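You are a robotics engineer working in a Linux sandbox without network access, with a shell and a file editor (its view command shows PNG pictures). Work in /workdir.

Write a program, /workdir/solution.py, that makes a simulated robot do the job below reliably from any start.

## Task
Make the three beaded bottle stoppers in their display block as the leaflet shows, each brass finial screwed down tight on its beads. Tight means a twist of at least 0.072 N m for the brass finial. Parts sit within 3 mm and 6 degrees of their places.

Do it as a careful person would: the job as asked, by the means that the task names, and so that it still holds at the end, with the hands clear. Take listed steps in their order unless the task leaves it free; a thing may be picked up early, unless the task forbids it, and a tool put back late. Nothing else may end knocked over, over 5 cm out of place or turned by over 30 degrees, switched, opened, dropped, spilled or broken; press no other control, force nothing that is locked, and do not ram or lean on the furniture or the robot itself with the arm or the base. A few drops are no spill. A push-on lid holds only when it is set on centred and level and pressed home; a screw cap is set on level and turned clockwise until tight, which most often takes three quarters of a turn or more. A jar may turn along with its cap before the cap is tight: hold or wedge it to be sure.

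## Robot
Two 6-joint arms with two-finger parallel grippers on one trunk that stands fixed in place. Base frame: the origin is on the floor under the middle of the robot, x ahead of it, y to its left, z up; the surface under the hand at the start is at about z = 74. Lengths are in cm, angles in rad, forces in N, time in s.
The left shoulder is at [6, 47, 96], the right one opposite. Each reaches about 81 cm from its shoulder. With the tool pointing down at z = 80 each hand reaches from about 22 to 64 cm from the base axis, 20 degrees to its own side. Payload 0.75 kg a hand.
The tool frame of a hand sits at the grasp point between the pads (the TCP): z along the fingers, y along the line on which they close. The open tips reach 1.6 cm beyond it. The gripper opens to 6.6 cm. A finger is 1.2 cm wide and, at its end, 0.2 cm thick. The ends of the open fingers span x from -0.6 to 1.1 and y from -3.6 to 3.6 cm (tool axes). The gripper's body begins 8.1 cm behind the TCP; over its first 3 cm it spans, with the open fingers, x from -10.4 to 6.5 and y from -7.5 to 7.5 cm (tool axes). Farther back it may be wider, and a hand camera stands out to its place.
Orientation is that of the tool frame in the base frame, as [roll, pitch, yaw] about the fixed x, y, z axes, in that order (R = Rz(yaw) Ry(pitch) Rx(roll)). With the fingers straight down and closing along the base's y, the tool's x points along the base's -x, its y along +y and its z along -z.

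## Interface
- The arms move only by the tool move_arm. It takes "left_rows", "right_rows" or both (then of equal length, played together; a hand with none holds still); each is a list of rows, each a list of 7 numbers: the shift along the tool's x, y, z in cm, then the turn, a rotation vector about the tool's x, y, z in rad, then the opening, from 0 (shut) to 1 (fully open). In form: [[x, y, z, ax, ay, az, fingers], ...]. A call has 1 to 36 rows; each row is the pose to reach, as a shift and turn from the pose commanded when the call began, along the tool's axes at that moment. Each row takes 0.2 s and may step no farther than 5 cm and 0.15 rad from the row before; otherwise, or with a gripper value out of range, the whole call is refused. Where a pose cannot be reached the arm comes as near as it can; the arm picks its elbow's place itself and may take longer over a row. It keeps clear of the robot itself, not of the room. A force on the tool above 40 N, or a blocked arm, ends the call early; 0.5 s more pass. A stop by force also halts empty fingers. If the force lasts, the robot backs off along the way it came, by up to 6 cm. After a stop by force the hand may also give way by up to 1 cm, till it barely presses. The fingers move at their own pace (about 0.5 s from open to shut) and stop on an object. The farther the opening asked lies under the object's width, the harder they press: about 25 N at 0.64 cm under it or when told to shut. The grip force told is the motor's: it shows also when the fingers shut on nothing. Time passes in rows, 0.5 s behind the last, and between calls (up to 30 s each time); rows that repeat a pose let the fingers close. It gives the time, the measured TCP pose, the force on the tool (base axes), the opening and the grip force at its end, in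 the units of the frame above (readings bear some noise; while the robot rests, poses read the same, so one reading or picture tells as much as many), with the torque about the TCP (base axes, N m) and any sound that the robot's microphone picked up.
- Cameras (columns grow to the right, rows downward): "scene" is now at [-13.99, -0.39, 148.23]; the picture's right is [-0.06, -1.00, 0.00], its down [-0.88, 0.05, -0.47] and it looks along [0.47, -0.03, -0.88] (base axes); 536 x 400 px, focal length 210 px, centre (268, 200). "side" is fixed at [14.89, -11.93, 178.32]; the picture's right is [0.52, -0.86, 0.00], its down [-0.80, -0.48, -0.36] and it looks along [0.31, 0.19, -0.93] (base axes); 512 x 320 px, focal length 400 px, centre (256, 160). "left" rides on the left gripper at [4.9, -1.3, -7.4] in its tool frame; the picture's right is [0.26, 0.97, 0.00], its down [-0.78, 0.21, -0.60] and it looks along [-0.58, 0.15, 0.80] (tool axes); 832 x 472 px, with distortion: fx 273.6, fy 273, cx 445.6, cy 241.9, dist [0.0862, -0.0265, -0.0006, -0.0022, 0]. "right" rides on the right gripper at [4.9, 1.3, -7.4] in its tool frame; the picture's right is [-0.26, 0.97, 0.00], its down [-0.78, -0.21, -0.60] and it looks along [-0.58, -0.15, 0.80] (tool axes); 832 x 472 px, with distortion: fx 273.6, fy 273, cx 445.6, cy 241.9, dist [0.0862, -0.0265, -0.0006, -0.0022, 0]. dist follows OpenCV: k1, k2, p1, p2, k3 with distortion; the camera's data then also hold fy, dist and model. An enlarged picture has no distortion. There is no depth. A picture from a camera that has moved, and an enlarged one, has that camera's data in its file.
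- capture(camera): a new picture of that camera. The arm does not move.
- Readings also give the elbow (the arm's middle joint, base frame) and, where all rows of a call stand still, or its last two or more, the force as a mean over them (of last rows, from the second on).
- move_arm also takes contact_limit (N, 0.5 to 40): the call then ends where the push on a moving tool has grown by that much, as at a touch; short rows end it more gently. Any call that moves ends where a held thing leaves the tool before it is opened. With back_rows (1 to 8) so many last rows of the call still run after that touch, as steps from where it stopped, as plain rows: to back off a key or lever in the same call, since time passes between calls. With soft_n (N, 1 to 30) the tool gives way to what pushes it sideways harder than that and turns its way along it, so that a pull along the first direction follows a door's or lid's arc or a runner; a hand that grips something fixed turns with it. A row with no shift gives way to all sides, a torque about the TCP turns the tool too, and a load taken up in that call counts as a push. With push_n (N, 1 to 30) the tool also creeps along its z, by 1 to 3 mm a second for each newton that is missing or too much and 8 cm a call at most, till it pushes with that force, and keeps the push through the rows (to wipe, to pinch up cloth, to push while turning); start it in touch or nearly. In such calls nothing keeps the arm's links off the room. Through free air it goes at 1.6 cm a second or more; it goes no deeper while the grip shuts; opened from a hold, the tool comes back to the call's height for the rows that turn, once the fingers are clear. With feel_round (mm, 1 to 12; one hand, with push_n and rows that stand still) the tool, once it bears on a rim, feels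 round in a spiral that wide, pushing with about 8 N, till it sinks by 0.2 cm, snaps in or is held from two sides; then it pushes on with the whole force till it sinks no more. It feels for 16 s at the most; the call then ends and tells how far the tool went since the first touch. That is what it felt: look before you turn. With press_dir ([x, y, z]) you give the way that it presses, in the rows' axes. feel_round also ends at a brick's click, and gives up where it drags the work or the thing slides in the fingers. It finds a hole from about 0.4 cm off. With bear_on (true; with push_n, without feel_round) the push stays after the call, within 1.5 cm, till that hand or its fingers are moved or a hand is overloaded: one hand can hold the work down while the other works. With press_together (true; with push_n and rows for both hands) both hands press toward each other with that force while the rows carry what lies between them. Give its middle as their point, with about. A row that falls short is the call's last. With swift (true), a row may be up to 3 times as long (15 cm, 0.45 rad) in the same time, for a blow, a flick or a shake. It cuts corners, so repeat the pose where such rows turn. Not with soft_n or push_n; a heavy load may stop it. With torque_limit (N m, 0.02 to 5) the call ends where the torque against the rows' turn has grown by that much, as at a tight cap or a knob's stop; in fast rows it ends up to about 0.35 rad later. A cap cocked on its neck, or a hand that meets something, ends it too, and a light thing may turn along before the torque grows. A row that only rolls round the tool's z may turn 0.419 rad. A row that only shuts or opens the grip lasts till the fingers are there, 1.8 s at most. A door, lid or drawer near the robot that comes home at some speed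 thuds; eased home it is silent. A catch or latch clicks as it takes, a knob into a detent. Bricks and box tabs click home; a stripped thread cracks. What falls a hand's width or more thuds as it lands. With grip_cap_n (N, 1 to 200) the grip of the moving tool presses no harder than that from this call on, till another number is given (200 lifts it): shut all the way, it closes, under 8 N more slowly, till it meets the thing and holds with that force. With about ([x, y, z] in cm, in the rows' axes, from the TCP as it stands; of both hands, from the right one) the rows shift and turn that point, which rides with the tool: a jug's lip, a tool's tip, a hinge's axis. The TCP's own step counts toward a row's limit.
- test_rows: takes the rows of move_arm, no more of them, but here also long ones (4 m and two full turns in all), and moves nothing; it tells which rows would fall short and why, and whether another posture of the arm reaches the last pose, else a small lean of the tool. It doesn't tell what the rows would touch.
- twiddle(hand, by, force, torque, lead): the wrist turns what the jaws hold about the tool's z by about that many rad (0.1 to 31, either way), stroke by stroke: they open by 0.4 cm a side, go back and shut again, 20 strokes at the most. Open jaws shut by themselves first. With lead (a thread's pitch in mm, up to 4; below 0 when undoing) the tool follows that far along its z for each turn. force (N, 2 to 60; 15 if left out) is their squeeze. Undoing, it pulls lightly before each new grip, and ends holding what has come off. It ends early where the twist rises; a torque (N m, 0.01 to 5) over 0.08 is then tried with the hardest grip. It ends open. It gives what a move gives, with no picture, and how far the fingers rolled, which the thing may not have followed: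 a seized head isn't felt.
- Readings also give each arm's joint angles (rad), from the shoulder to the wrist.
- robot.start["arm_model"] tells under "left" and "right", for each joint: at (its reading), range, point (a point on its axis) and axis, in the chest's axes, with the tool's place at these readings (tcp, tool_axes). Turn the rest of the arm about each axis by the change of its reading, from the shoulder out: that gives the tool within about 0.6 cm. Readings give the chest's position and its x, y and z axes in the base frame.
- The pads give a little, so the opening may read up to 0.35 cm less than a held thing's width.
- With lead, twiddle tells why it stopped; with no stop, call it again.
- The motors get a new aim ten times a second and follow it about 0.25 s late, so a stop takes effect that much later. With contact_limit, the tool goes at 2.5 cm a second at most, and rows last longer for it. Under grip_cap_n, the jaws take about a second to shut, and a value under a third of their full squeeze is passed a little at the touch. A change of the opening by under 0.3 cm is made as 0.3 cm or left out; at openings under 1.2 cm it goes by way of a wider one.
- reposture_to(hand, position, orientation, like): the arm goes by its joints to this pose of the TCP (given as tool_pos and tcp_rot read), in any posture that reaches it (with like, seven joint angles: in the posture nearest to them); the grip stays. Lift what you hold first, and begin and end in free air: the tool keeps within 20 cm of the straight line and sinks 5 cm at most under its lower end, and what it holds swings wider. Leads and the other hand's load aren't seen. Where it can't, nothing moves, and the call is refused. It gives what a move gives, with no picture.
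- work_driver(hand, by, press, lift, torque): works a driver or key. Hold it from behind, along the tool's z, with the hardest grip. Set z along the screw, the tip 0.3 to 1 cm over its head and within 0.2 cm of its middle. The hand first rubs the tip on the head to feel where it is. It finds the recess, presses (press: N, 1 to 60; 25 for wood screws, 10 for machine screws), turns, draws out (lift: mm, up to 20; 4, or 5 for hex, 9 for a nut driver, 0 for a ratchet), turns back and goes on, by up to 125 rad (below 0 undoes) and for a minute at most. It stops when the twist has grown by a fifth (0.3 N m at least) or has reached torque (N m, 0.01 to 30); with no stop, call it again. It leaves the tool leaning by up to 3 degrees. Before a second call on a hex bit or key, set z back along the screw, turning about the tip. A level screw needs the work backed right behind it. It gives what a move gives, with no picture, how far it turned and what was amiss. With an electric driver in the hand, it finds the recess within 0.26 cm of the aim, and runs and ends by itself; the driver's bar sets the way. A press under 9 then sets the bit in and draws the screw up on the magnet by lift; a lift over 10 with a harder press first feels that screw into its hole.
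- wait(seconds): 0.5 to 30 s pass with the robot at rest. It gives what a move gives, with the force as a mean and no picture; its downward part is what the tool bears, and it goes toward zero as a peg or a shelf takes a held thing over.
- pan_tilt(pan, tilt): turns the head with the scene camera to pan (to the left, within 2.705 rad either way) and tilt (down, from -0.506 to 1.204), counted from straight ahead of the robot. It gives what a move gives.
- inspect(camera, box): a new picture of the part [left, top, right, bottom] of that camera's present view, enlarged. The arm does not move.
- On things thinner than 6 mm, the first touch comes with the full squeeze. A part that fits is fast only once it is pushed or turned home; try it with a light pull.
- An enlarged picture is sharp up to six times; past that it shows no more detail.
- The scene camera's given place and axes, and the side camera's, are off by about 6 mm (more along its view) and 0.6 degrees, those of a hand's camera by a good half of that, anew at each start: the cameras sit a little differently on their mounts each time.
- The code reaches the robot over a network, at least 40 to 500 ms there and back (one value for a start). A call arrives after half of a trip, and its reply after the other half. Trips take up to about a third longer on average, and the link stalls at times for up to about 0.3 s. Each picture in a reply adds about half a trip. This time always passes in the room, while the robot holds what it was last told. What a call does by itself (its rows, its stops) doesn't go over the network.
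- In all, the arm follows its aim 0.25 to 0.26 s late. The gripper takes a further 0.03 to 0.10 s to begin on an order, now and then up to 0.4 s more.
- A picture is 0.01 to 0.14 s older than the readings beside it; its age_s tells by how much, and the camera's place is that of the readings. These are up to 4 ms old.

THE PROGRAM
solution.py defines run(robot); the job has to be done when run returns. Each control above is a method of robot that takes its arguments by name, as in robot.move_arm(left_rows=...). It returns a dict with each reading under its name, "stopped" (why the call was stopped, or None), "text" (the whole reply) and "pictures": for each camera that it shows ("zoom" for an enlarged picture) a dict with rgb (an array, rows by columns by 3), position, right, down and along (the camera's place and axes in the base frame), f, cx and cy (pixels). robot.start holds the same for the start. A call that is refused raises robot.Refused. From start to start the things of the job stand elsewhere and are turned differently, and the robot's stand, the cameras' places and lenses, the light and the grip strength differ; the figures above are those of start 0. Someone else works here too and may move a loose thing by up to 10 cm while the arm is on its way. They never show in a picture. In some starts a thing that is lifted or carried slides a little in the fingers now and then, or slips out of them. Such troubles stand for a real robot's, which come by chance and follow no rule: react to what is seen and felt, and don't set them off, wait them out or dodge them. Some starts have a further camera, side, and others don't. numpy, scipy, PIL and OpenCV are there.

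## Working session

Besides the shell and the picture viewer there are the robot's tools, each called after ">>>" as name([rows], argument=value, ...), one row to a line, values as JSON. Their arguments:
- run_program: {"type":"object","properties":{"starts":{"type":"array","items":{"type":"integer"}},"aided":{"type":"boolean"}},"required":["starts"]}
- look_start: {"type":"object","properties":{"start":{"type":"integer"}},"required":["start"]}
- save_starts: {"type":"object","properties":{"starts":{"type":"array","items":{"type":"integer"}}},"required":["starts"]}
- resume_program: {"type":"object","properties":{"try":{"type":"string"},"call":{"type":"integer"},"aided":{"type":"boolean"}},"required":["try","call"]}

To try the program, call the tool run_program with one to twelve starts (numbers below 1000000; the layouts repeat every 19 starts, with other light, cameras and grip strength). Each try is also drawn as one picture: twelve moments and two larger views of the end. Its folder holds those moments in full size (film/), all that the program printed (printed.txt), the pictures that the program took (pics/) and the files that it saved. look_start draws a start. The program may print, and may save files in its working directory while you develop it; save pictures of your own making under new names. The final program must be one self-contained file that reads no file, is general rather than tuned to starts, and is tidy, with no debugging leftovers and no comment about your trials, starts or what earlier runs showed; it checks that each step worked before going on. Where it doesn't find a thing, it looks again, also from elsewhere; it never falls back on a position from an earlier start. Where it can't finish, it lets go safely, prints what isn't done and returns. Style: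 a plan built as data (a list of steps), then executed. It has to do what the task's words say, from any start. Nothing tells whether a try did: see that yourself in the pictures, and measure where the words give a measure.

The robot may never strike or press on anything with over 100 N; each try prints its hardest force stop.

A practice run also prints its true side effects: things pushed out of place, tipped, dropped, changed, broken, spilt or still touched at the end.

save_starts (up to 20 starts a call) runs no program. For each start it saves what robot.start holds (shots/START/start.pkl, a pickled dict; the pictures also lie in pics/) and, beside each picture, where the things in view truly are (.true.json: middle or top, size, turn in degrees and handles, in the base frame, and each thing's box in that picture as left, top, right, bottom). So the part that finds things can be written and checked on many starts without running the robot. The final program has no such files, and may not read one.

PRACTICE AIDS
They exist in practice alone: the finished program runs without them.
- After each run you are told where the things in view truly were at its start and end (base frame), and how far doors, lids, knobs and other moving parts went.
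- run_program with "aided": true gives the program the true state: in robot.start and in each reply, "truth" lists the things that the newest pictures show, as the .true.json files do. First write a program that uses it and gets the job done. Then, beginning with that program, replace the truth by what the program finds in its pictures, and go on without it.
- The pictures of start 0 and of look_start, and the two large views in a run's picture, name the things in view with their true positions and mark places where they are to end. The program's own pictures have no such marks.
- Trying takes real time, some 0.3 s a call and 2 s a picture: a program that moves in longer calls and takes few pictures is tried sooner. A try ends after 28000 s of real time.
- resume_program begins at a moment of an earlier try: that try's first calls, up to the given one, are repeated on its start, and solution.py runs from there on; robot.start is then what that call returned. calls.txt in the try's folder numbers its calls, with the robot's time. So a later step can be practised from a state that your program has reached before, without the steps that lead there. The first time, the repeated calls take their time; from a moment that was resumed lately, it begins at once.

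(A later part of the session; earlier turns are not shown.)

```bash
cd /workdir/src; cat i_skills.py
```

```text
# ------------------------------------------------------------ looking around

# Places of the left hand (x, y, z, heading, lean), mirrored for the right one.
SURVEY = [(30, 36, 92, -15, -20), (32, 42, 96, -5, -25), (42, 54, 92, 20, -25), (48, 50, 94, 45, -25),
          (49, 48, 95, 30, 15), (44, 49, 97, -50, -25), (57, 28, 96, -95, 15), (53, 17, 96, -100, 15),
          (38, 26, 96, -75, 10), (46, 20, 92, -60, 40), (40, 10, 94, -50, 30), (42, 4, 97, -45, 20),
          (36, 0, 95, -20, 60), (44, 14, 99, -30, 50), (44, 26, 100, -15, 25), (28, 22, 90, 10, 25),
          (34, 12, 102, 25, 5), (30, 4, 92, -10, 15), (26, 10, 96, -55, -10), (32, 18, 98, -20, 0)]


class Scout:
    """Finds the things with the hands' cameras, and again when they are not where they were."""

    def __init__(self, cell):
        self.cell = cell

    def stations(self, vary):
        """The survey's places as arms and joint angles, a little varied if so asked."""
        found = []
        for arm, place in itertools.product(self.cell.arms, SURVEY):
            with suppress(Trouble):
                found.append((arm, self.cell.station(arm, *(place + vary * np.random.uniform(-1, 1, 5) * [2, 3, 2, 10, 5]))))
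        return found

    def tour(self, stations):
        """Pictures from those of the stations that are clear."""
        cell, views = self.cell, []
        for arm, goal in stations:
            if cell.obstacles(arm, parked=True).gaps(arm.balls(goal, FULL_OPEN)).min() > 1.5:
                with suppress(Trouble):
                    cell.travel(arm, goal, FULL_OPEN)
                    views.append(arm.look())
        if len(views) < 2:
            raise Trouble("the arms can't get about to look")
        return views

    def survey(self, vary):
        """Calibrate the arms and find everything. Gives the leaflet's beads for each hole."""
        cell, views = self.cell, self.tour(self.stations(vary))
        points, _ = calibrate(views, {arm.hand: arm.kinematics for arm in cell.arms})
        for arm in cell.arms:
            arm.target = arm.joints
        block = find_block(views)
        board = find_board(views, block.p[2] + BLOCK.bottom)
        table = Pose(board.p + BOARD.bottom * UP)
        cell.leaflet = find_leaflet(views, points, block, table.p[2])
        cell.block, cell.board, cell.table, cell.fixtures = block, board, table, []
        find_parts(cell, views)
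        cell.fixtures = [(REST, part.pose) for part in cell.parts if part.shape is STEM and part.pose is not None]
        return read_leaflet(views, cell.leaflet, cell.parts)

    def search(self, part):
        """Look for a part near the place where it was last seen, and then everywhere."""
        def distance(station):
            camera = station[0].camera_at(station[1])
            return norm(camera.p - part.last_seen) * (1.5 - unit(part.last_seen - camera.p) @ camera.axis)

        if part.last_seen is not None:
            stations = self.stations(False)
            limit = sorted(map(distance, stations))[6]
            find_parts(self.cell, self.tour([station for station in stations if distance(station) < limit]))
        if part.pose is None:
            self.recount()
        if part.pose is None:
            raise Trouble(f"the {part} is nowhere to be seen")

    def recount(self):
        """Find the block, with what stands in it, and all loose parts anew."""
        cell, views = self.cell, self.tour(self.stations(True))
        block = find_block(views)
        for part in cell.parts:
            if part.hole is None:
                part.lose()
            else:
                part.pose = block @ cell.block.inverse() @ part.pose
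        cell.block = block
        find_parts(cell, views)

    def examine(self, arm, part):
        """Take a close look at a loose part. If it turns out to be another one, the two swap places."""
        cell, place, span = self.cell, part.pose.p, part.shape.radius + 0.8
        view = arm.look(part.pose.place(corners_of((-2.2, 2.2), (-2.2, 2.2), (-span, span))))
        looker, ground = Looker([view], place, span, cell.screens([part])), cell.ground(place)
        if part.shape is STEM:
            sightings = [(*recognise(looker, STEM, [part.pose], 0.4, 1), part)]
        else:
            colours = colours_at([view], place) + [part.colour]
            rivals = [other for other in cell.parts if other.hole is None and other.colour in colours]
            fits = {shape: recognise(looker, shape, [shape.standing(place, axes, ground) for axes in shape.attitudes], 0.3, 4)
                    for shape in {other.shape for other in rivals}}
            sightings = [(score - 2 * max(colour_misses([view], pose.p)[other.colour] - 0.02, 0) - 0.12 * (other is not part),
                          pose, other) for other in rivals for score, pose in [fits[other.shape]]]
        score, pose, seen = max(sightings, key=lambda sighting: sighting[0])
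        if seen.shape is CUBE:
            pose = find_bore(view, pose, part.pose.axis)
        note("examine", part, [(round(f[0], 2), str(f[2])) for f in sightings], pose.p, pose.p - place, pose.axis)  #DEV
        shot(view, [(seen.shape, pose)], f"{part} {score:.2f}", cell.screens([part]))  #DEV
        if score < 0.37:
            part.lose()
            raise Trouble(f"the {part} is not where it was")
        part.pose, seen.pose = seen.pose, pose
        if seen is not part:
            raise Trouble(f"that is the {seen} and not the {part}")

    def look_at(self, arms, hole, top):
        """Pictures of what stands in a hole, up to that point."""
        ends = np.array([self.cell.block.place(HOLES[hole]), top])
        return [arm.look((ends[:, None] + corners_of(*[(-1.8, 1.8)] * 3)).reshape(-1, 3)) for arm in arms]

    def compare(self, views, hole, shape, guess, modes, held=False):
        """Fit a part in the pictures, after laying each of them onto what stands in the hole already.

        Gives how far that base lies from its known place in the first picture, and the part's score and pose.
        """
        cell, stack = self.cell, [part for part in self.cell.stack(hole) if part.shape.seat < shape.seat]
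        foot, mouth = cell.block.place(HOLES[hole]), cell.mouth(hole, shape)
        screens = [thing for thing in cell.screens(cell.stack(hole)) if stack or thing[0] is not BLOCK] + views[0].screens
        if stack:
            base = [(COLLAR, stack[0].pose), (ROD, stack[0].pose)] + [(part.shape, part.pose) for part in stack[1:]]
            pivot, play, radius = stack[0].pose.place(STEM.bottom * UP), spread([0.02, 0.02, 0.1], 0.2), 4.5
        else:
            base, pivot, play, radius = [(BLOCK, cell.block)], foot, spread([0, 0, 0.005], 0.2), 8
        fits = [Looker([view], (foot + mouth) / 2, radius, screens + [(shape, guess)]).fit(base, pivot, play) for view in views]
        if max(fit.score for fit in fits) < 0.25:
            raise Astray(f"the {base[0][0].name} is not where it was")
        marks = [fit.motion.place(mouth) for fit in fits]
        note("   base", [(round(fit.score, 2), mark - mouth) for fit, mark in zip(fits, marks)])  #DEV
        for view, mark in zip(views, marks):
            view.pose = view.pose.shifted(marks[0] - mark)
        placed = [(body, fits[0].motion @ pose) for body, pose in base]
        guess = guess if held else fits[0].motion @ guess
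        fit = Looker(views, guess.p, shape.radius + 0.8, screens + placed).fit([(shape, guess)], guess.p, modes)
        note("   part", round(fit.score, 2), guess.gap_to(fit.motion @ guess) * np.repeat([57.3, 1], 3))  #DEV
        for view, base_fit in zip(views, fits): shot(view, placed + [(shape, fit.motion @ guess)], f"{base_fit.score:.2f} {fit.score:.2f}", screens)  #DEV
        return fits[0].motion, fit.score, fit.motion @ guess

    def sees_seated(self, arms, part, hole, attitudes, least_score):
        """Whether the part rests on its seat in one of these attitudes. If not, it counts as lost."""
        shape, place = part.shape, self.cell.seat(part.shape, hole) + 0.35 * (part.shape is FINIAL) * UP
        views, sightings = self.look_at(arms, hole, place + shape.top * UP), []
        part.lose()
        for guess in (Pose(place, axes) for axes in attitudes):
            offset, score, pose = self.compare(views, hole, shape, guess, spread([0.02, 0.02, 0.15], [0.1, 0.1, 0.2]))
            sightings.append((score, offset.inverse() @ pose))
        score, pose = max(sightings, key=lambda sighting: sighting[0])
        if score > least_score and abs(pose.p[2] - place[2]) < 0.45:
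            part.pose, part.hole = Pose(np.r_[place[:2], pose.p[2]] if shape is FINIAL else place, about(2, heading_of(pose.R[:, 0]))), hole
            check("confirm", arms[0], part, hole, round(score, 2), pose.p - place)  #DEV
        else: note("not seated", part, score, pose.p - place)  #DEV
        return part.hole is not None

    def has_fallen_home(self, part, hole):
        """Whether a part that was lost over its hole has come to rest on its seat."""
        if part.last_seen is None or norm((part.last_seen - self.cell.seat(part.shape, hole))[:2]) > 2.5:
            return False
        for arm in self.cell.arms:
            self.cell.park(arm)
        return self.sees_seated(self.cell.arms, part, hole, leaning(0, 22, 90 if part.shape in (CUBE, STEM) else 1), 0.4)

    def read_turn(self, views, hole):
        """How far the stem has turned clockwise since it was last seen. The cube tells which face of the collar is which."""
        stem, cube = self.cell.stack(hole)[:2]
        looker, turns = Looker(views[:1], stem.pose.p, 3.0, self.cell.screens([stem, cube])), []
        for part, shape, period in ((stem, COLLAR, 60), (cube, CUBE, 90)):
            guesses = [Pose(part.pose.p, about(2, -turn * DEG) @ part.pose.R) for turn in range(0, period, 15)]
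            fits = [(looker.fit([(shape, guess)], guess.p, spread([0, 0, 0.12], 0.15)), guess) for guess in guesses]
            fit, guess = max(fits, key=lambda found: found[0].score)
            turns.append(-heading_of((fit.motion @ guess).R[:, 0]) + heading_of(part.pose.R[:, 0]))
            part.pose = Pose(part.pose.p, (fit.motion @ guess).R)
            note("   turn", shape.name, round(fit.score, 2), round(wrap(turns[-1]) / DEG))  #DEV
        choices = wrap(turns[0] - 18 * DEG, 60 * DEG) + np.array([18, 78, 138]) * DEG
        return min(choices, key=lambda turn: abs(wrap(turn - turns[1], 90 * DEG)) + 0.04 * turn)


# ------------------------------------------------------------------ handling

class Fitter:
    """Picks parts up, lays them down, and puts them into the holes and onto the rods."""

    def __init__(self, cell, scout):
        self.cell, self.scout, self.held, self.widths = cell, scout, None, {}

    def plan(self, part, hole, whim, begun=()):
        """The way to the hole or, failing that, to a free spot. A part with neither has to be found anew."""
        for goal in dict.fromkeys([hole, None]):
            way = Planner(self.cell, part, goal, whim).best(begun)[1]
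            if way is not None:
                note("way", part, show(way))  #DEV
                return way
        part.lose()
        raise Trouble(f"there is no way to move the {part}")

    def carry(self, part, hole, whim):
        """Bring a part to its seat in a hole or, without one, to a free spot."""
        for _ in range(5):
            put = self.pick(part, hole, whim)
            if put.seats:
                return self.insert(part, hole, put)
            self.lay_down(part, put)
            if hole is None:
                return None
        raise Trouble(f"the {part} won't lie as it should")

    def pick(self, part, hole, whim):
        """Go to the part, look at it and lift it. Gives the reach with which to put it."""
        way = self.plan(part, hole, whim)
        for _ in range(5):
            self.cell.travel(way[0].arm, way[0].joints[1], way[0].opening(part.shape))
            self.scout.examine(way[0].arm, part)
            way = self.plan(part, hole, whim)
            if way[0].is_near():
                break
        else:
            raise Trouble(f"no grip on the {part} holds up to a closer look")
        pick, arm = way[0], way[0].arm
        arm.width = pick.opening(part.shape)
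        arm.line(pick.tool.shifted(-2.5 * pick.tool.axis), pick.tool)
        arm.settle(pick.tool)
        arm.grip(0)
        note("gripped", part, arm.opening, arm.pose.local(part.pose.p), pick.grip.p)  #DEV
        part.lose()
        self.held, arm.load = (part, pick), (part.shape, pick.grip)
        self.check_grip(arm, part)
        arm.line(pick.tool.raised(pick.lift))
        self.check_grip(arm, part)
        self.widths[part.shape] = arm.opening
        return way[1]

    def check_grip(self, arm, part):
        if not 0.72 * part.shape.width < arm.opening < part.shape.width + 0.3:
            raise Trouble(f"the {part} is not in the {arm.hand} hand")

    def let_go(self, arm, part, pose, opening):
        arm.grip(opening)
        part.pose, self.held, arm.load = pose, None, None
        tool = arm.kinematics.tool(arm.target)
        arm.line(tool.shifted(-STAND_OFF * tool.axis))

    def lay_down(self, part, put):
        arm = put.arm
        self.cell.travel(arm, put.joints[2])
        arm.line(put.tool.raised(0.6))
        arm.line(put.tool, pace=0.3, free=False)
        self.check_grip(arm, part)
        self.let_go(arm, part, self.cell.laid(part.shape, put.part), put.opening(part.shape))

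    def empty_hand(self):
        """Lay down what is still held after a trouble, or note where it was lost."""
        if self.held is None:
            return
        (part, pick), arm = self.held, self.held[1].arm
        arm.grip(0)
        place = (arm.pose @ arm.load[1]).p
        if arm.opening < 0.8:
            part.last_seen, self.held, arm.load = place, None, None
            return
        over_block = self.cell.ground(place) > self.cell.board.p[2] + 1
        clear = self.cell.mouth(1, part.shape)[2] + HOVER - part.shape.bottom if over_block else self.cell.board.p[2] + LIFT
        arm.line(arm.pose.raised(max(clear - place[2], 0)))
        self.lay_down(part, self.plan(part, None, 0.3, [pick])[1])

    def holding_at(self, arm, point):
        """The tool pose that holds its part upright, with the part's bottom at that point."""
        shape, grip = arm.load
        axes = (arm.pose @ grip).R
        return Pose(point - shape.bottom * UP, swing(axes[:, 2], UP) @ axes) @ grip.inverse()

    def sight(self, arm, part, hole):
        """See how the part lies in the hand, where it may have slid. Gives the hole's mouth or the rod's tip."""
        shape, held, sightings = part.shape, arm.pose @ arm.load[1], []
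        views = self.scout.look_at([arm, self.cell.other(arm)], hole, held.place(shape.top * UP))
        for doubt in (1, 3):
            play = doubt * spread([0.03, 0.07, 0.03], [0.2, 0.12, 0.2], arm.pose.R)
            sightings.append(self.scout.compare(views, hole, shape, held, play, held=True))
            if sightings[0][1] > 0.5:
                break
        offset, score, pose = sightings[-1] if sightings[-1][1] > sightings[0][1] + 0.08 else sightings[0]
        if score < 0.25:
            raise Trouble(f"the {part} does not lie in the hand as it should")
        arm.load = shape, arm.pose.inverse() @ pose
        return offset.place(self.cell.mouth(hole, shape))

    def line_up(self, arm, part, hole):
        """Hover until the pictures show the part upright over its mouth, which is given."""
        for _ in range(5):
            self.check_grip(arm, part)
            mouth = self.sight(arm, part, hole)
            goal = self.holding_at(arm, mouth + HOVER * UP)
            gap = arm.pose.gap_to(goal)
            if norm(gap[:3]) < 0.12 and norm(gap[3:5]) < 0.9:
                return mouth
            arm.line(goal)
        raise Trouble(f"the {part} won't come into line")

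    def insert(self, part, hole, put):
        """Lower the part into the hole or onto the rod. Where it misses, lift it and aim again."""
        cell, arm, shape = self.cell, put.arm, part.shape
        by_corners = shape is STEM and arm.opening < 2.72
        arm.load = shape, put.grip @ Pose(np.zeros(3), about(2, by_corners * np.pi / 6))
        cell.travel(arm, put.joints[2])
        for attempt in range(5):
            mouth = self.line_up(arm, part, hole) + 0.12 * (attempt > 1) * level(2.1 * attempt)
            above = self.holding_at(arm, mouth + 0.35 * UP)
            arm.line(above, pace=0.5)
            arm.settle(above, arm.load[1].place(shape.bottom * UP))
            check("above", arm, part, hole, arm.pose.gap_to(above)[3:])  #DEV
            if self.start_thread(arm, part, hole, mouth) if shape is FINIAL else self.slide_on(arm, part, hole, mouth):
                axes = rested(shape, arm.pose @ arm.load[1], 0.5).R
                self.let_go(arm, part, Pose(cell.seat(shape, hole), axes), put.opening(shape))
                if not self.scout.sees_seated([arm, cell.other(arm)], part, hole, [axes], 0.25):
                    raise Trouble(f"the {part} is not on its seat")
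                return
            arm.line(self.holding_at(arm, mouth + HOVER * UP))
        raise Trouble(f"the {part} won't go down")

    def lower(self, arm, point, pace):
        """Whether the held part's bottom got down to that point."""
        goal = self.holding_at(arm, point)
        arm.line(goal, pace=pace, free=False)
        note("   lowered", arm.pose.p - goal.p, arm.reading("force"))  #DEV
        return arm.pose.p[2] < goal.p[2] + 0.4

    def miss(self, arm, part, hole):
        """How far the held part's bottom is seen from the mouth."""
        mouth = self.sight(arm, part, hole)
        check("miss", arm, part, hole, (arm.pose @ arm.load[1]).place(part.shape.bottom * UP) - mouth)  #DEV
        return (arm.pose @ arm.load[1]).place(part.shape.bottom * UP) - mouth

    def slide_on(self, arm, part, hole, mouth):
        """Whether the part found its hole or rod, and went down to where it is let go."""
        shape = part.shape
        if not self.lower(arm, mouth - 0.9 * UP, 0.4):
            return False
        miss = self.miss(arm, part, hole)
        depth = (self.cell.mouth(hole, shape) - self.cell.seat(shape, hole))[2] - shape.bottom - release_of(shape)
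        return norm(miss[:2]) < 0.6 and miss[2] < -0.3 and self.lower(arm, mouth - depth * UP, 0.8)

    def start_thread(self, arm, part, hole, mouth):
        """Set the finial on the rod and give it a first turn. From here on, lifting it could pull the stem out."""
        part.last_seen, self.held = mouth, None
        for _ in range(3):
            self.lower(arm, mouth - 0.4 * UP, 0.25)
            miss = self.miss(arm, part, hole) * [1, 1, 0]
            if norm(miss) < 0.2:
                break
            mouth = (arm.pose @ arm.load[1]).place(FINIAL.bottom * UP) * [1, 1, 0] - miss + mouth * UP
            arm.line(self.holding_at(arm, mouth + 0.35 * UP), pace=0.4, free=False)
        else:
            self.lower(arm, mouth - 0.4 * UP, 0.25)
        turning = Swing(self.cell, arm, arm.kinematics.tool(arm.target), (arm.pose @ arm.load[1]).p, hole)
        turning.go(turning.last, Wedge())
        check("turned", arm, part, hole, turning.last / DEG)  #DEV
        return True


# ------------------------------------------------------------------ screwing

TURN = 2 * np.pi
PIVOT_DEPTH = 9.0
STROKES = np.array([30, 37.5, 45, 82.5, 90, 97.5, 105]) * DEG


@dataclass
class Wedge:
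    """How the hand jams a stem in its hole: it tilts it along the line of the jaws and pushes along the fingers.

    The allowance is how much farther a finial that is down on its beads may be turned with this wedge.
    """
    tilt: float = 0.0
    push: float = 0.0
    allowance: float = 3.5 * TURN


# Whenever the stem turns along with the finial, the next wedge takes over. From the fourth on, they hold it
# against more than the twist that counts as tight.
WEDGES = [Wedge(0, 0.15), Wedge(5 * DEG, 0.3), Wedge(6.5 * DEG, 0.5, 2 * TURN), Wedge(7.5 * DEG, 0.6, 130 * DEG),
          Wedge(8.5 * DEG, 0.6)] + 4 * [Wedge(9 * DEG, 0.65)]


class Swing:
    """A leaning hand that goes round the upright axis of a stopper, from the first angle clockwise to the last."""

    STEP = 7.5 * DEG

    def __init__(self, cell, arm, tool, centre, hole, wedge=Wedge()):
        self.arm, self.tool, self.centre, self.angle = arm, tool, centre, 0.0
        obstacles = cell.obstacles(arm, cell.stack(hole), parked=True)
        self.first, self.last = (way * min(self.limit(obstacles, way, one) for one in (Wedge(), wedge)) for way in (1, -1))

    def pose(self, angle, wedge=Wedge()):
        tilt = wedge.tilt * self.arm.side * np.cross(UP, self.tool.R[:, 1])
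        jam = moved(self.centre - PIVOT_DEPTH * UP, np.r_[tilt, wedge.push * self.tool.axis])
        return moved(self.centre, np.r_[angle * UP, 0, 0, 0]) @ jam @ self.tool

    def limit(self, obstacles, way, wedge):
        """How far the hand can go that way."""
        kinematics, last, reached = self.arm.kinematics, None, 0.0
        for angle in np.arange(11) * self.STEP:
            pose = self.pose(way * angle, wedge)
            q = kinematics.solve(pose, EASY_JOINTS if last is None else last)
            if (q is None or kinematics.spare(pose) < 0.8 or (last is not None and abs(q - last).max() > 0.5)
                    or room_for(obstacles, self.arm, q, FINIAL.width + JAW_PLAY) < 0.5):
                break
            last, reached = q, angle
        return reached

    def go(self, angle, wedge=None):
        """Swing to that angle, either in free air or with the finial in the jaws and a wedge on the way."""
        angles = np.linspace(self.angle, angle, int(abs(angle - self.angle) / self.STEP + 0.99) + 1)
        if wedge is None:
            poses = [self.pose(on) for on in angles[len(angles) > 1:]]
        else:
            poses = [self.pose(on, wedge) for on in np.r_[self.angle, angles, angle]] + [self.pose(angle)]
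        self.angle = angle
        self.arm.follow(self.arm.trace(poses), wedge is None)


class Turner:
    """Screws a finial down in strokes, since the arms can't reach it from straight above."""

    def __init__(self, cell, scout, widths):
        self.cell, self.scout, self.widths, self.swing, self.hole = cell, scout, widths, None, None

    def come_to(self, hole):
        """Bring the open hand with the widest swing to the finial."""
        cell, pose, swings = self.cell, self.cell.stack(hole)[-1].pose, []
        for arm, lean, aside in itertools.product(cell.arms, np.array([30, 40, 50]) * DEG, (0, -30 * DEG, 30 * DEG)):
            tool = hand_at(FINIAL, pose, aim(heading_of(pose.p - arm.kinematics.shoulder) + aside, lean))
            swing = Swing(cell, arm, tool, pose.p, hole, WEDGES[-1])
            swings.append((min(swing.first - swing.last, STROKES[-1]) * (2 - lean) - 0.1 * abs(aside), swing))
        swing = max(swings, key=lambda found: found[0])[1]
        note("swings", [(s.arm.hand[0], round(s.first / DEG), round(s.last / DEG)) for _, s in swings if s.first - s.last], swing.arm.hand, swing.tool.axis)  #DEV
        if swing.first - swing.last < STROKES[0]:
            raise Trouble("no hand can turn the finial")
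        self.swing, self.hole, tool = swing, hole, swing.tool
        cell.travel(swing.arm, swing.arm.solve(tool.shifted(-STAND_OFF * tool.axis), EASY_JOINTS), FINIAL.width + JAW_PLAY)
        self.watch([swing.arm, cell.other(swing.arm)])
        swing.go(0.0)

    def watch(self, arms):
        """Aim the swing at the finial. Gives the gap under it, and how far the stem has turned along."""
        swing, hole, finial = self.swing, self.hole, self.cell.stack(self.hole)[-1]
        views = self.scout.look_at(arms, hole, finial.pose.p)
        followed = self.scout.read_turn(views, hole)
        offset, score, seen = self.scout.compare(views, hole, FINIAL, finial.pose, spread(0, [0.1, 0.1, 0.08]))
        if score < 0.25:
            finial.lose()
            raise Trouble("the finial is not on its rod")
        change = np.clip(offset.local(seen.p) - finial.pose.p, -0.25, 0.25)
        finial.pose = finial.pose.raised(0.4 * change[2])
        centre, gap = offset.place(finial.pose.p + change * [1, 1, 0]), (finial.pose.p - self.cell.seat(FINIAL, hole))[2]
        swing.tool, swing.centre = swing.tool.shifted(centre - swing.centre), centre
        check("watch", swing.arm, finial, hole, "gap %.2f followed %.0f" % (gap, followed / DEG), centre - self.cell.seat(FINIAL, hole))  #DEV
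        note("     change", change, round(score, 2))  #DEV
        return gap, followed

    def take_hold(self):
        """Shut the jaws on the finial's knurl. The opening tells if they are on the barrel below or on the dome."""
        swing, arm = self.swing, self.swing.arm
        for _ in range(4):
            arm.settle(swing.pose(swing.angle))
            arm.grip(0)
            excess = arm.opening - self.widths[FINIAL]
            note("   hold", arm.opening, round(excess, 2))  #DEV
            if abs(excess) < 0.1:
                return
            arm.grip(FINIAL.width + JAW_PLAY)
            swing.tool = swing.tool.raised(0.15 * np.sign(excess))
        raise Trouble("the jaws find no hold on the finial")

    def stroke(self, angle, wedge):
        """Turn the finial clockwise by that angle, swing back with open jaws, and watch what came of it."""
        swing = self.swing
        start = (swing.first + swing.last + angle) / 2
        if abs(start - swing.angle) > 0.01:
            swing.go(start)
            self.watch([swing.arm])
        self.take_hold()
        swing.go(start - angle, wedge)
        swing.arm.grip(FINIAL.width + JAW_PLAY)
        swing.go(start)
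        return self.watch([swing.arm])

    def screw_down(self):
        """Turn the finial until it is down on the beads and the hardest wedge no longer holds the stem."""
        strokes = STROKES[STROKES < self.swing.first - self.swing.last + 0.01]
        stage, left, gap = 0, WEDGES[0].allowance, release_of(FINIAL)
        for _ in range(int(9 * TURN / strokes[-1]) + 25):
            angle = strokes[-1] if stage < 2 or gap > 0.25 else strokes[:3][-1]
            gap, followed = self.stroke(angle, WEDGES[stage])
            left -= (angle - followed) * (gap < 0.2)
            stage += followed > 13 * DEG
            note("  stroke", round(angle / DEG), "stage", stage, "left", round(left / DEG))  #DEV
            if stage == len(WEDGES) or left <= 0:
                break
            left = min(left, WEDGES[stage].allowance)
        if gap > 0.3 or (stage < len(WEDGES) and left > 0):
            raise Trouble("the finial does not come down on the beads")

    def face_front(self):
        """Turn the whole stopper until it shows the faces that the leaflet shows."""
        swing, (stem, cube) = self.swing, self.cell.stack(self.hole)[:2]
        for _ in range(8):
            self.watch([swing.arm, self.cell.other(swing.arm)])
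            collar_turn, cube_turn = (heading_of(self.cell.block.R.T @ part.pose.R[:, 0]) for part in (stem, cube))
            angles = (cube_turn + 14 * DEG) % (TURN / 4) - 14 * DEG + np.array([0, TURN / 4])
            angle = min(angles, key=lambda turn: abs(wrap(collar_turn - turn - TURN / 12, TURN / 6)) + 0.05 * turn)
            note("  front", round(collar_turn / DEG), round(cube_turn / DEG), round(angle / DEG))  #DEV
            if abs(angle) < 3.5 * DEG:
                return
            self.stroke(min(angle, swing.first - swing.last), Wedge())

    def leave(self):
        self.swing.go(0.0)
        tool = self.swing.tool
        self.swing.arm.line(tool.shifted(-STAND_OFF * tool.axis))
```

```bash
cd /workdir/src; cat j_plan.py; cat x5.py; cat t44.py; cat t45.py
```

```text
# ------------------------------------------------------------------ the plan

HOLE_NAMES = ("left", "middle", "right")
MISHAPS = (Trouble, ValueError, IndexError, cv2.error)
BEADS = {CUBE: ("teal", "purple", "pink"), ROUND: ("white", "yellow", "blue"), BARREL: ("pink", "teal", "white")}


@dataclass
class Step:
    """An action of the job, with the hole that it serves and the parts that it may use."""
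    action: str
    hole: int = None
    parts: tuple = ()

    def __str__(self):
        words = [self.action.replace("_", " ")] + [f"the {part}" for part in self.parts[:1]]
        return " ".join(words + ([] if self.hole is None else [f"({HOLE_NAMES[self.hole]} stopper)"]))


def make_plan(parts, design):
    """The middle stopper comes first, as the outer ones would stand in its way."""
    stems, finials = ([part for part in parts if part.shape is shape] for shape in (STEM, FINIAL))
    plan = [Step("make_room")]
    for hole in (1, 0, 2):
        plan.append(Step("put_on", hole, tuple(stems)))
        plan += [Step("put_on", hole, (bead,)) for bead in design[hole]]
        plan += [Step("put_on", hole, tuple(finials)), Step("screw_down", hole, tuple(finials))]
    return plan + [Step("stand_clear")]


class Job:
    """The actions of the plan, and what to do when one of them goes wrong."""

    def __init__(self, robot):
        parts = [Part(shape, colour) for shape, colours in BEADS.items() for colour in colours]
        parts += [Part(shape, colour) for shape, colour in 3 * [(STEM, "steel"), (FINIAL, "brass")]]
        self.cell = Cell(robot, parts)
        self.scout = Scout(self.cell)
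        self.fitter = Fitter(self.cell, self.scout)
        self.turner = Turner(self.cell, self.scout, self.fitter.widths)
        self.design = None

    def do(self, step, attempts=6):
        """Whether the step got done."""
        for attempt in range(attempts):
            try:
                self.fitter.empty_hand()
                getattr(self, step.action)(step, attempt)
                return True
            except MISHAPS as trouble:
                print(f"{step}: {trouble}")
                note("TROUBLE", step, trouble, "" if isinstance(trouble, Trouble) else _tb.format_exc())  #DEV
                self.recover(trouble)
        return False

    def recover(self, trouble):
        """Get the hands empty and clear of the work."""
        with suppress(*MISHAPS):
            self.fitter.empty_hand()
            self.cell.draw_back()
            if isinstance(trouble, Astray):
                self.scout.recount()

    def look_round(self, step, attempt):
        for arm in self.cell.arms:
            arm.reposture(arm.joints)
        self.design = self.scout.survey(attempt > 0)

    def make_room(self, step, attempt):
        """Move the parts to free spots that the stoppers would cut off."""
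        stoppers = [(shape, Pose(self.cell.seat(shape, hole))) for shape in (STEM, CUBE, ROUND, BARREL, FINIAL) for hole in range(3)]
        for part in self.cell.parts:
            if part.pose is None:
                self.scout.search(part)
            if not Planner(self.cell, part, None, extra=stoppers).can_pick():
                self.fitter.carry(part, None, 0.3 * attempt)

    def put_on(self, step, attempt):
        """Put on whichever of the step's parts is easiest to bring there."""
        loose = [part for part in step.parts if part.hole is None]
        if any(self.scout.has_fallen_home(part, step.hole) for part in loose if part.pose is None):
            return
        if all(part.pose is None for part in loose):
            self.scout.search(loose[0])
        loose = [part for part in loose if part.pose is not None]
        part = min(loose, key=lambda part: len(loose) > 1 and Planner(self.cell, part, step.hole).best()[0])
        self.fitter.carry(part, step.hole, 0.3 * attempt)

    def screw_down(self, step, attempt):
        if self.cell.stack(step.hole)[-1].shape is not FINIAL:
            self.put_on(step, attempt)
        self.turner.come_to(step.hole)
        self.turner.screw_down()
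        self.turner.face_front()
        self.turner.leave()

    def stand_clear(self, step, attempt):
        for arm in self.cell.arms:
            self.cell.park(arm)


def run(robot):
    job = Job(robot)
    if not job.do(Step("look_round"), attempts=3):
        print("Not done: no stopper is made, as the things could not be found.")
        return
    undone = []
    for step in make_plan(job.cell.parts, job.design):
        given_up = step.hole is not None and any(other.hole == step.hole for other in undone)
        if given_up or not job.do(step):
            undone.append(step)
    for step in undone:
        print(f"Not done: {step}.")
RESUME = '/workdir/runs/023_start42/ck/07.pkl'
class Meter:
    def __init__(s, job): s.job, s.rel, s.tot, s.sy, s.stot = job, None, 0, None, 0
    def __call__(s, *tag):
        T = SPY.last['truth']; L, R = s.job.cell.arms; p = L.pose.p
        f, st = (min([t for t in T if n in t['name']], key=lambda t: norm(np.array(t['centre']) - p)) for n in ('finial', 'stem'))
        rel = f['yaw'] - st['yaw']
        if s.rel is not None: s.tot -= wrap(rel - s.rel, 360); s.stot -= wrap(st['yaw'] - s.sy, 360)
        s.rel, s.sy = rel, st['yaw']
        note('M', *tag, 'net', s.tot, 'stem', s.stot, 'tilt', st['tilt'], f['tilt'], f['centre'], st['centre'], 'open', L.opening, R.opening, L.reading('finger_force'), 'F', L.reading('force'), 'T %.3f' % (np.array(L.reading('wrist_torque')) @ L.told.axis), 'TR', R.reading('wrist_torque')[2])
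def collar_tool(p,h,lean,hold=-1.12,depth=0.95):
    ax=aim(h*DEG,lean*DEG); return Pose(p+hold*UP-ax@[0.22,0,depth],ax)
def EXPERIMENT(job):
    cell = job.cell; L, R = cell.arms; stack = cell.stack(1); stem = stack[0]
    tool = collar_tool(stem.pose.p, 30, 72)
    cell.travel(R, R.solve(tool.shifted(-4 * tool.axis), EASY_JOINTS), 4.2)
    view = job.scout.look_at([R], 1, stack[1].pose.p)[0]
    fit = Looker([view], stem.pose.p, 3).fit([(COLLAR, stem.pose), (CUBE, stack[1].pose)], stem.pose.p, spread([0.01, 0.01, 0.1], 0.15))
    shot(view, [(COLLAR, fit.motion @ stem.pose)], 'collar'); note('collar', fit.score, fit.motion.place(stem.pose.p) - stem.pose.p)
    seen = fit.motion.place(stem.pose.p); tool = tool.shifted(seen - stem.pose.p)
    R.line(tool.shifted(-2 * tool.axis), tool); R.settle(tool); R.grip(0); note('collar grip', R.opening)
    grips = [(p.shape, R.pose.inverse() @ p.pose.shifted(seen - stem.pose.p)) for p in stack]
    for p in stack: p.pose = None; p.hole = None
    R.line(tool.raised(2), pace=0.4); R.line(tool.raised(7))
    there = collar_tool(np.array([40, 12, 88.]), 70, 72)
    Arm.STRIDE = Arm.STRIDE / 3; R.follow(R.sweep(R.target, R.solve(there))); R.settle(there); Arm.STRIDE = Arm.STRIDE * 3
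    things = [(s, R.pose @ g) for s, g in grips]; top = things[-1][1]
    def hand(h, up=0): return hand_at(FINIAL, top, swing(UP, top.axis) @ aim(h * DEG, 0)).shifted(up * top.axis)
    L.width = 3.2
    L.follow(L.sweep(L.target, L.solve(hand(-90, 9), EASY_JOINTS))); L.line(hand(-90, 3))
    views = []
    for h in (-90, -150):
        L.line(hand(h, 3)); views.append(L.look(top.p + corners_of((-2, 2), (-2, 2), (-7, 1))))
    fit = Looker(views, top.p - 2 * UP, 5, R.look().screens).fit(things[1:], top.p, spread(0.03, 0.3))
    for v in views: shot(v, [(s, fit.motion @ p) for s, p in things], '%.2f' % fit.score)
    note('fit', fit.score, top.gap_to(fit.motion @ top)); top = fit.motion @ top
    m = Meter(job); m('start')
    if fit.score < 0.35: return
    def true_top(): return np.array(min([t for t in SPY.last['truth'] if 'finial' in t['name']], key=lambda t: norm(np.array(t['centre']) - L.pose.p))['centre'])
    offset = top.p - true_top()
    def stroke(a, b, hold=True):
        top.p = true_top() + offset
        L.line(hand(a)); L.settle(hand(a))
        if hold: L.grip(0)
        m('  a')
        for h in np.linspace(a, b, 9)[1:]:
            L.line(hand(h), free=False); m('  s')
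        L.grip(2.8); m('  o')
    L.line(hand(-90, 3))
    for n in (3, -4, 5, -4, 3):
        for _ in range(abs(n)): stroke(*(-90, -150)[::np.sign(n)])
import re,sys,glob,numpy as np
wrap=lambda a,p=360:(a+p/2)%p-p/2
for run in sys.argv[1:]:
  for d in sorted(glob.glob('/workdir/runs/'+run+'*')):
    print('##',d.split('/')[-1]); last=None; net=0; o=[]; fin=False
    for l in open(d+'/log.txt'):
        if '====' in l:
            if 'screw' not in l:
                if o: print('  ',' '.join(o[-9:]),'| end',round(net))
                o=[]; last=None; net=0
            fin='finial' in l
        m=re.search(r'true (\[.*?\]) yaw (\S+) tilt (\S+) stem (\[.*?\]) yaw (\S+)',l)
        if m and fin:
            f,s=float(m[2]),float(m[5])
            if ' miss ' in l: net=0
            elif last: net-=wrap(f-s-last[0]+last[1]); fo=-wrap(s-last[1])
            last=f,s
        m=re.search(r'stroke (\d+) stage (\d+)',l)
        if m: o.append('%s/%d:%d(s%s)'%(m[1],fo,net,m[2]))
    if o: print('  ',' '.join(o[-9:]),'| end',round(net))
import pickle,re,sys,numpy as np
wrap=lambda a,p=360:(a+p/2)%p-p/2
run=sys.argv[1]; d='/workdir/runs/'+run; log=pickle.load(open(d+'/spy.pkl','rb'))['log']
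L=open(d+'/log.txt').read().split('\n'); steps=[int(x) for x in sys.argv[2:]]
for k in steps:
    i=[j for j,l in enumerate(L) if 'STEP %d '%k in l][0]; j=[j for j,l in enumerate(L) if 'STEP %d '%(k+1) in l][0]
    rows=[];last=None;hold=''
    for l in L[i:j]:
        if 'swings' in l: print(l[-40:])
        if ' hold ' in l: hold=l.split()[-2]; nh=int(l.split()[0])
        m=re.search(r'true (\[.*?\]) yaw',l)
        if m and 'watch' in l:
            n=int(l.split()[0]); T=log[n][2]['truth']; c=np.array(eval(m[1]))
            Y=[]
            for name in ('finial','barrel','round','cube','stem'):
                t=min([t for t in T if name in t['name']],key=lambda t:np.hypot(*(np.array(t['centre'])-c)[:2]),default=None); Y.append(t['yaw'] if t else 0)
            Y=np.array(Y); ch=None if last is None else -wrap(Y-last); last=Y
        m=re.search(r'stroke (\d+) stage (\d+)',l)
        if m:
            h='left' if 'left_rows' in log[nh][1] else 'right'
            r=log[nh+1][2]
            rows.append('%s s%s hold %s F%.0f -> %.2f F%.0f turn fin/bar/rnd/cube/stem %s'%(m[1],m[2],hold,log[nh][2][h+'_finger_force'],r[h+'_opening'],r[h+'_finger_force'],ch))
    print('\n'.join(rows[-10:]))
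```

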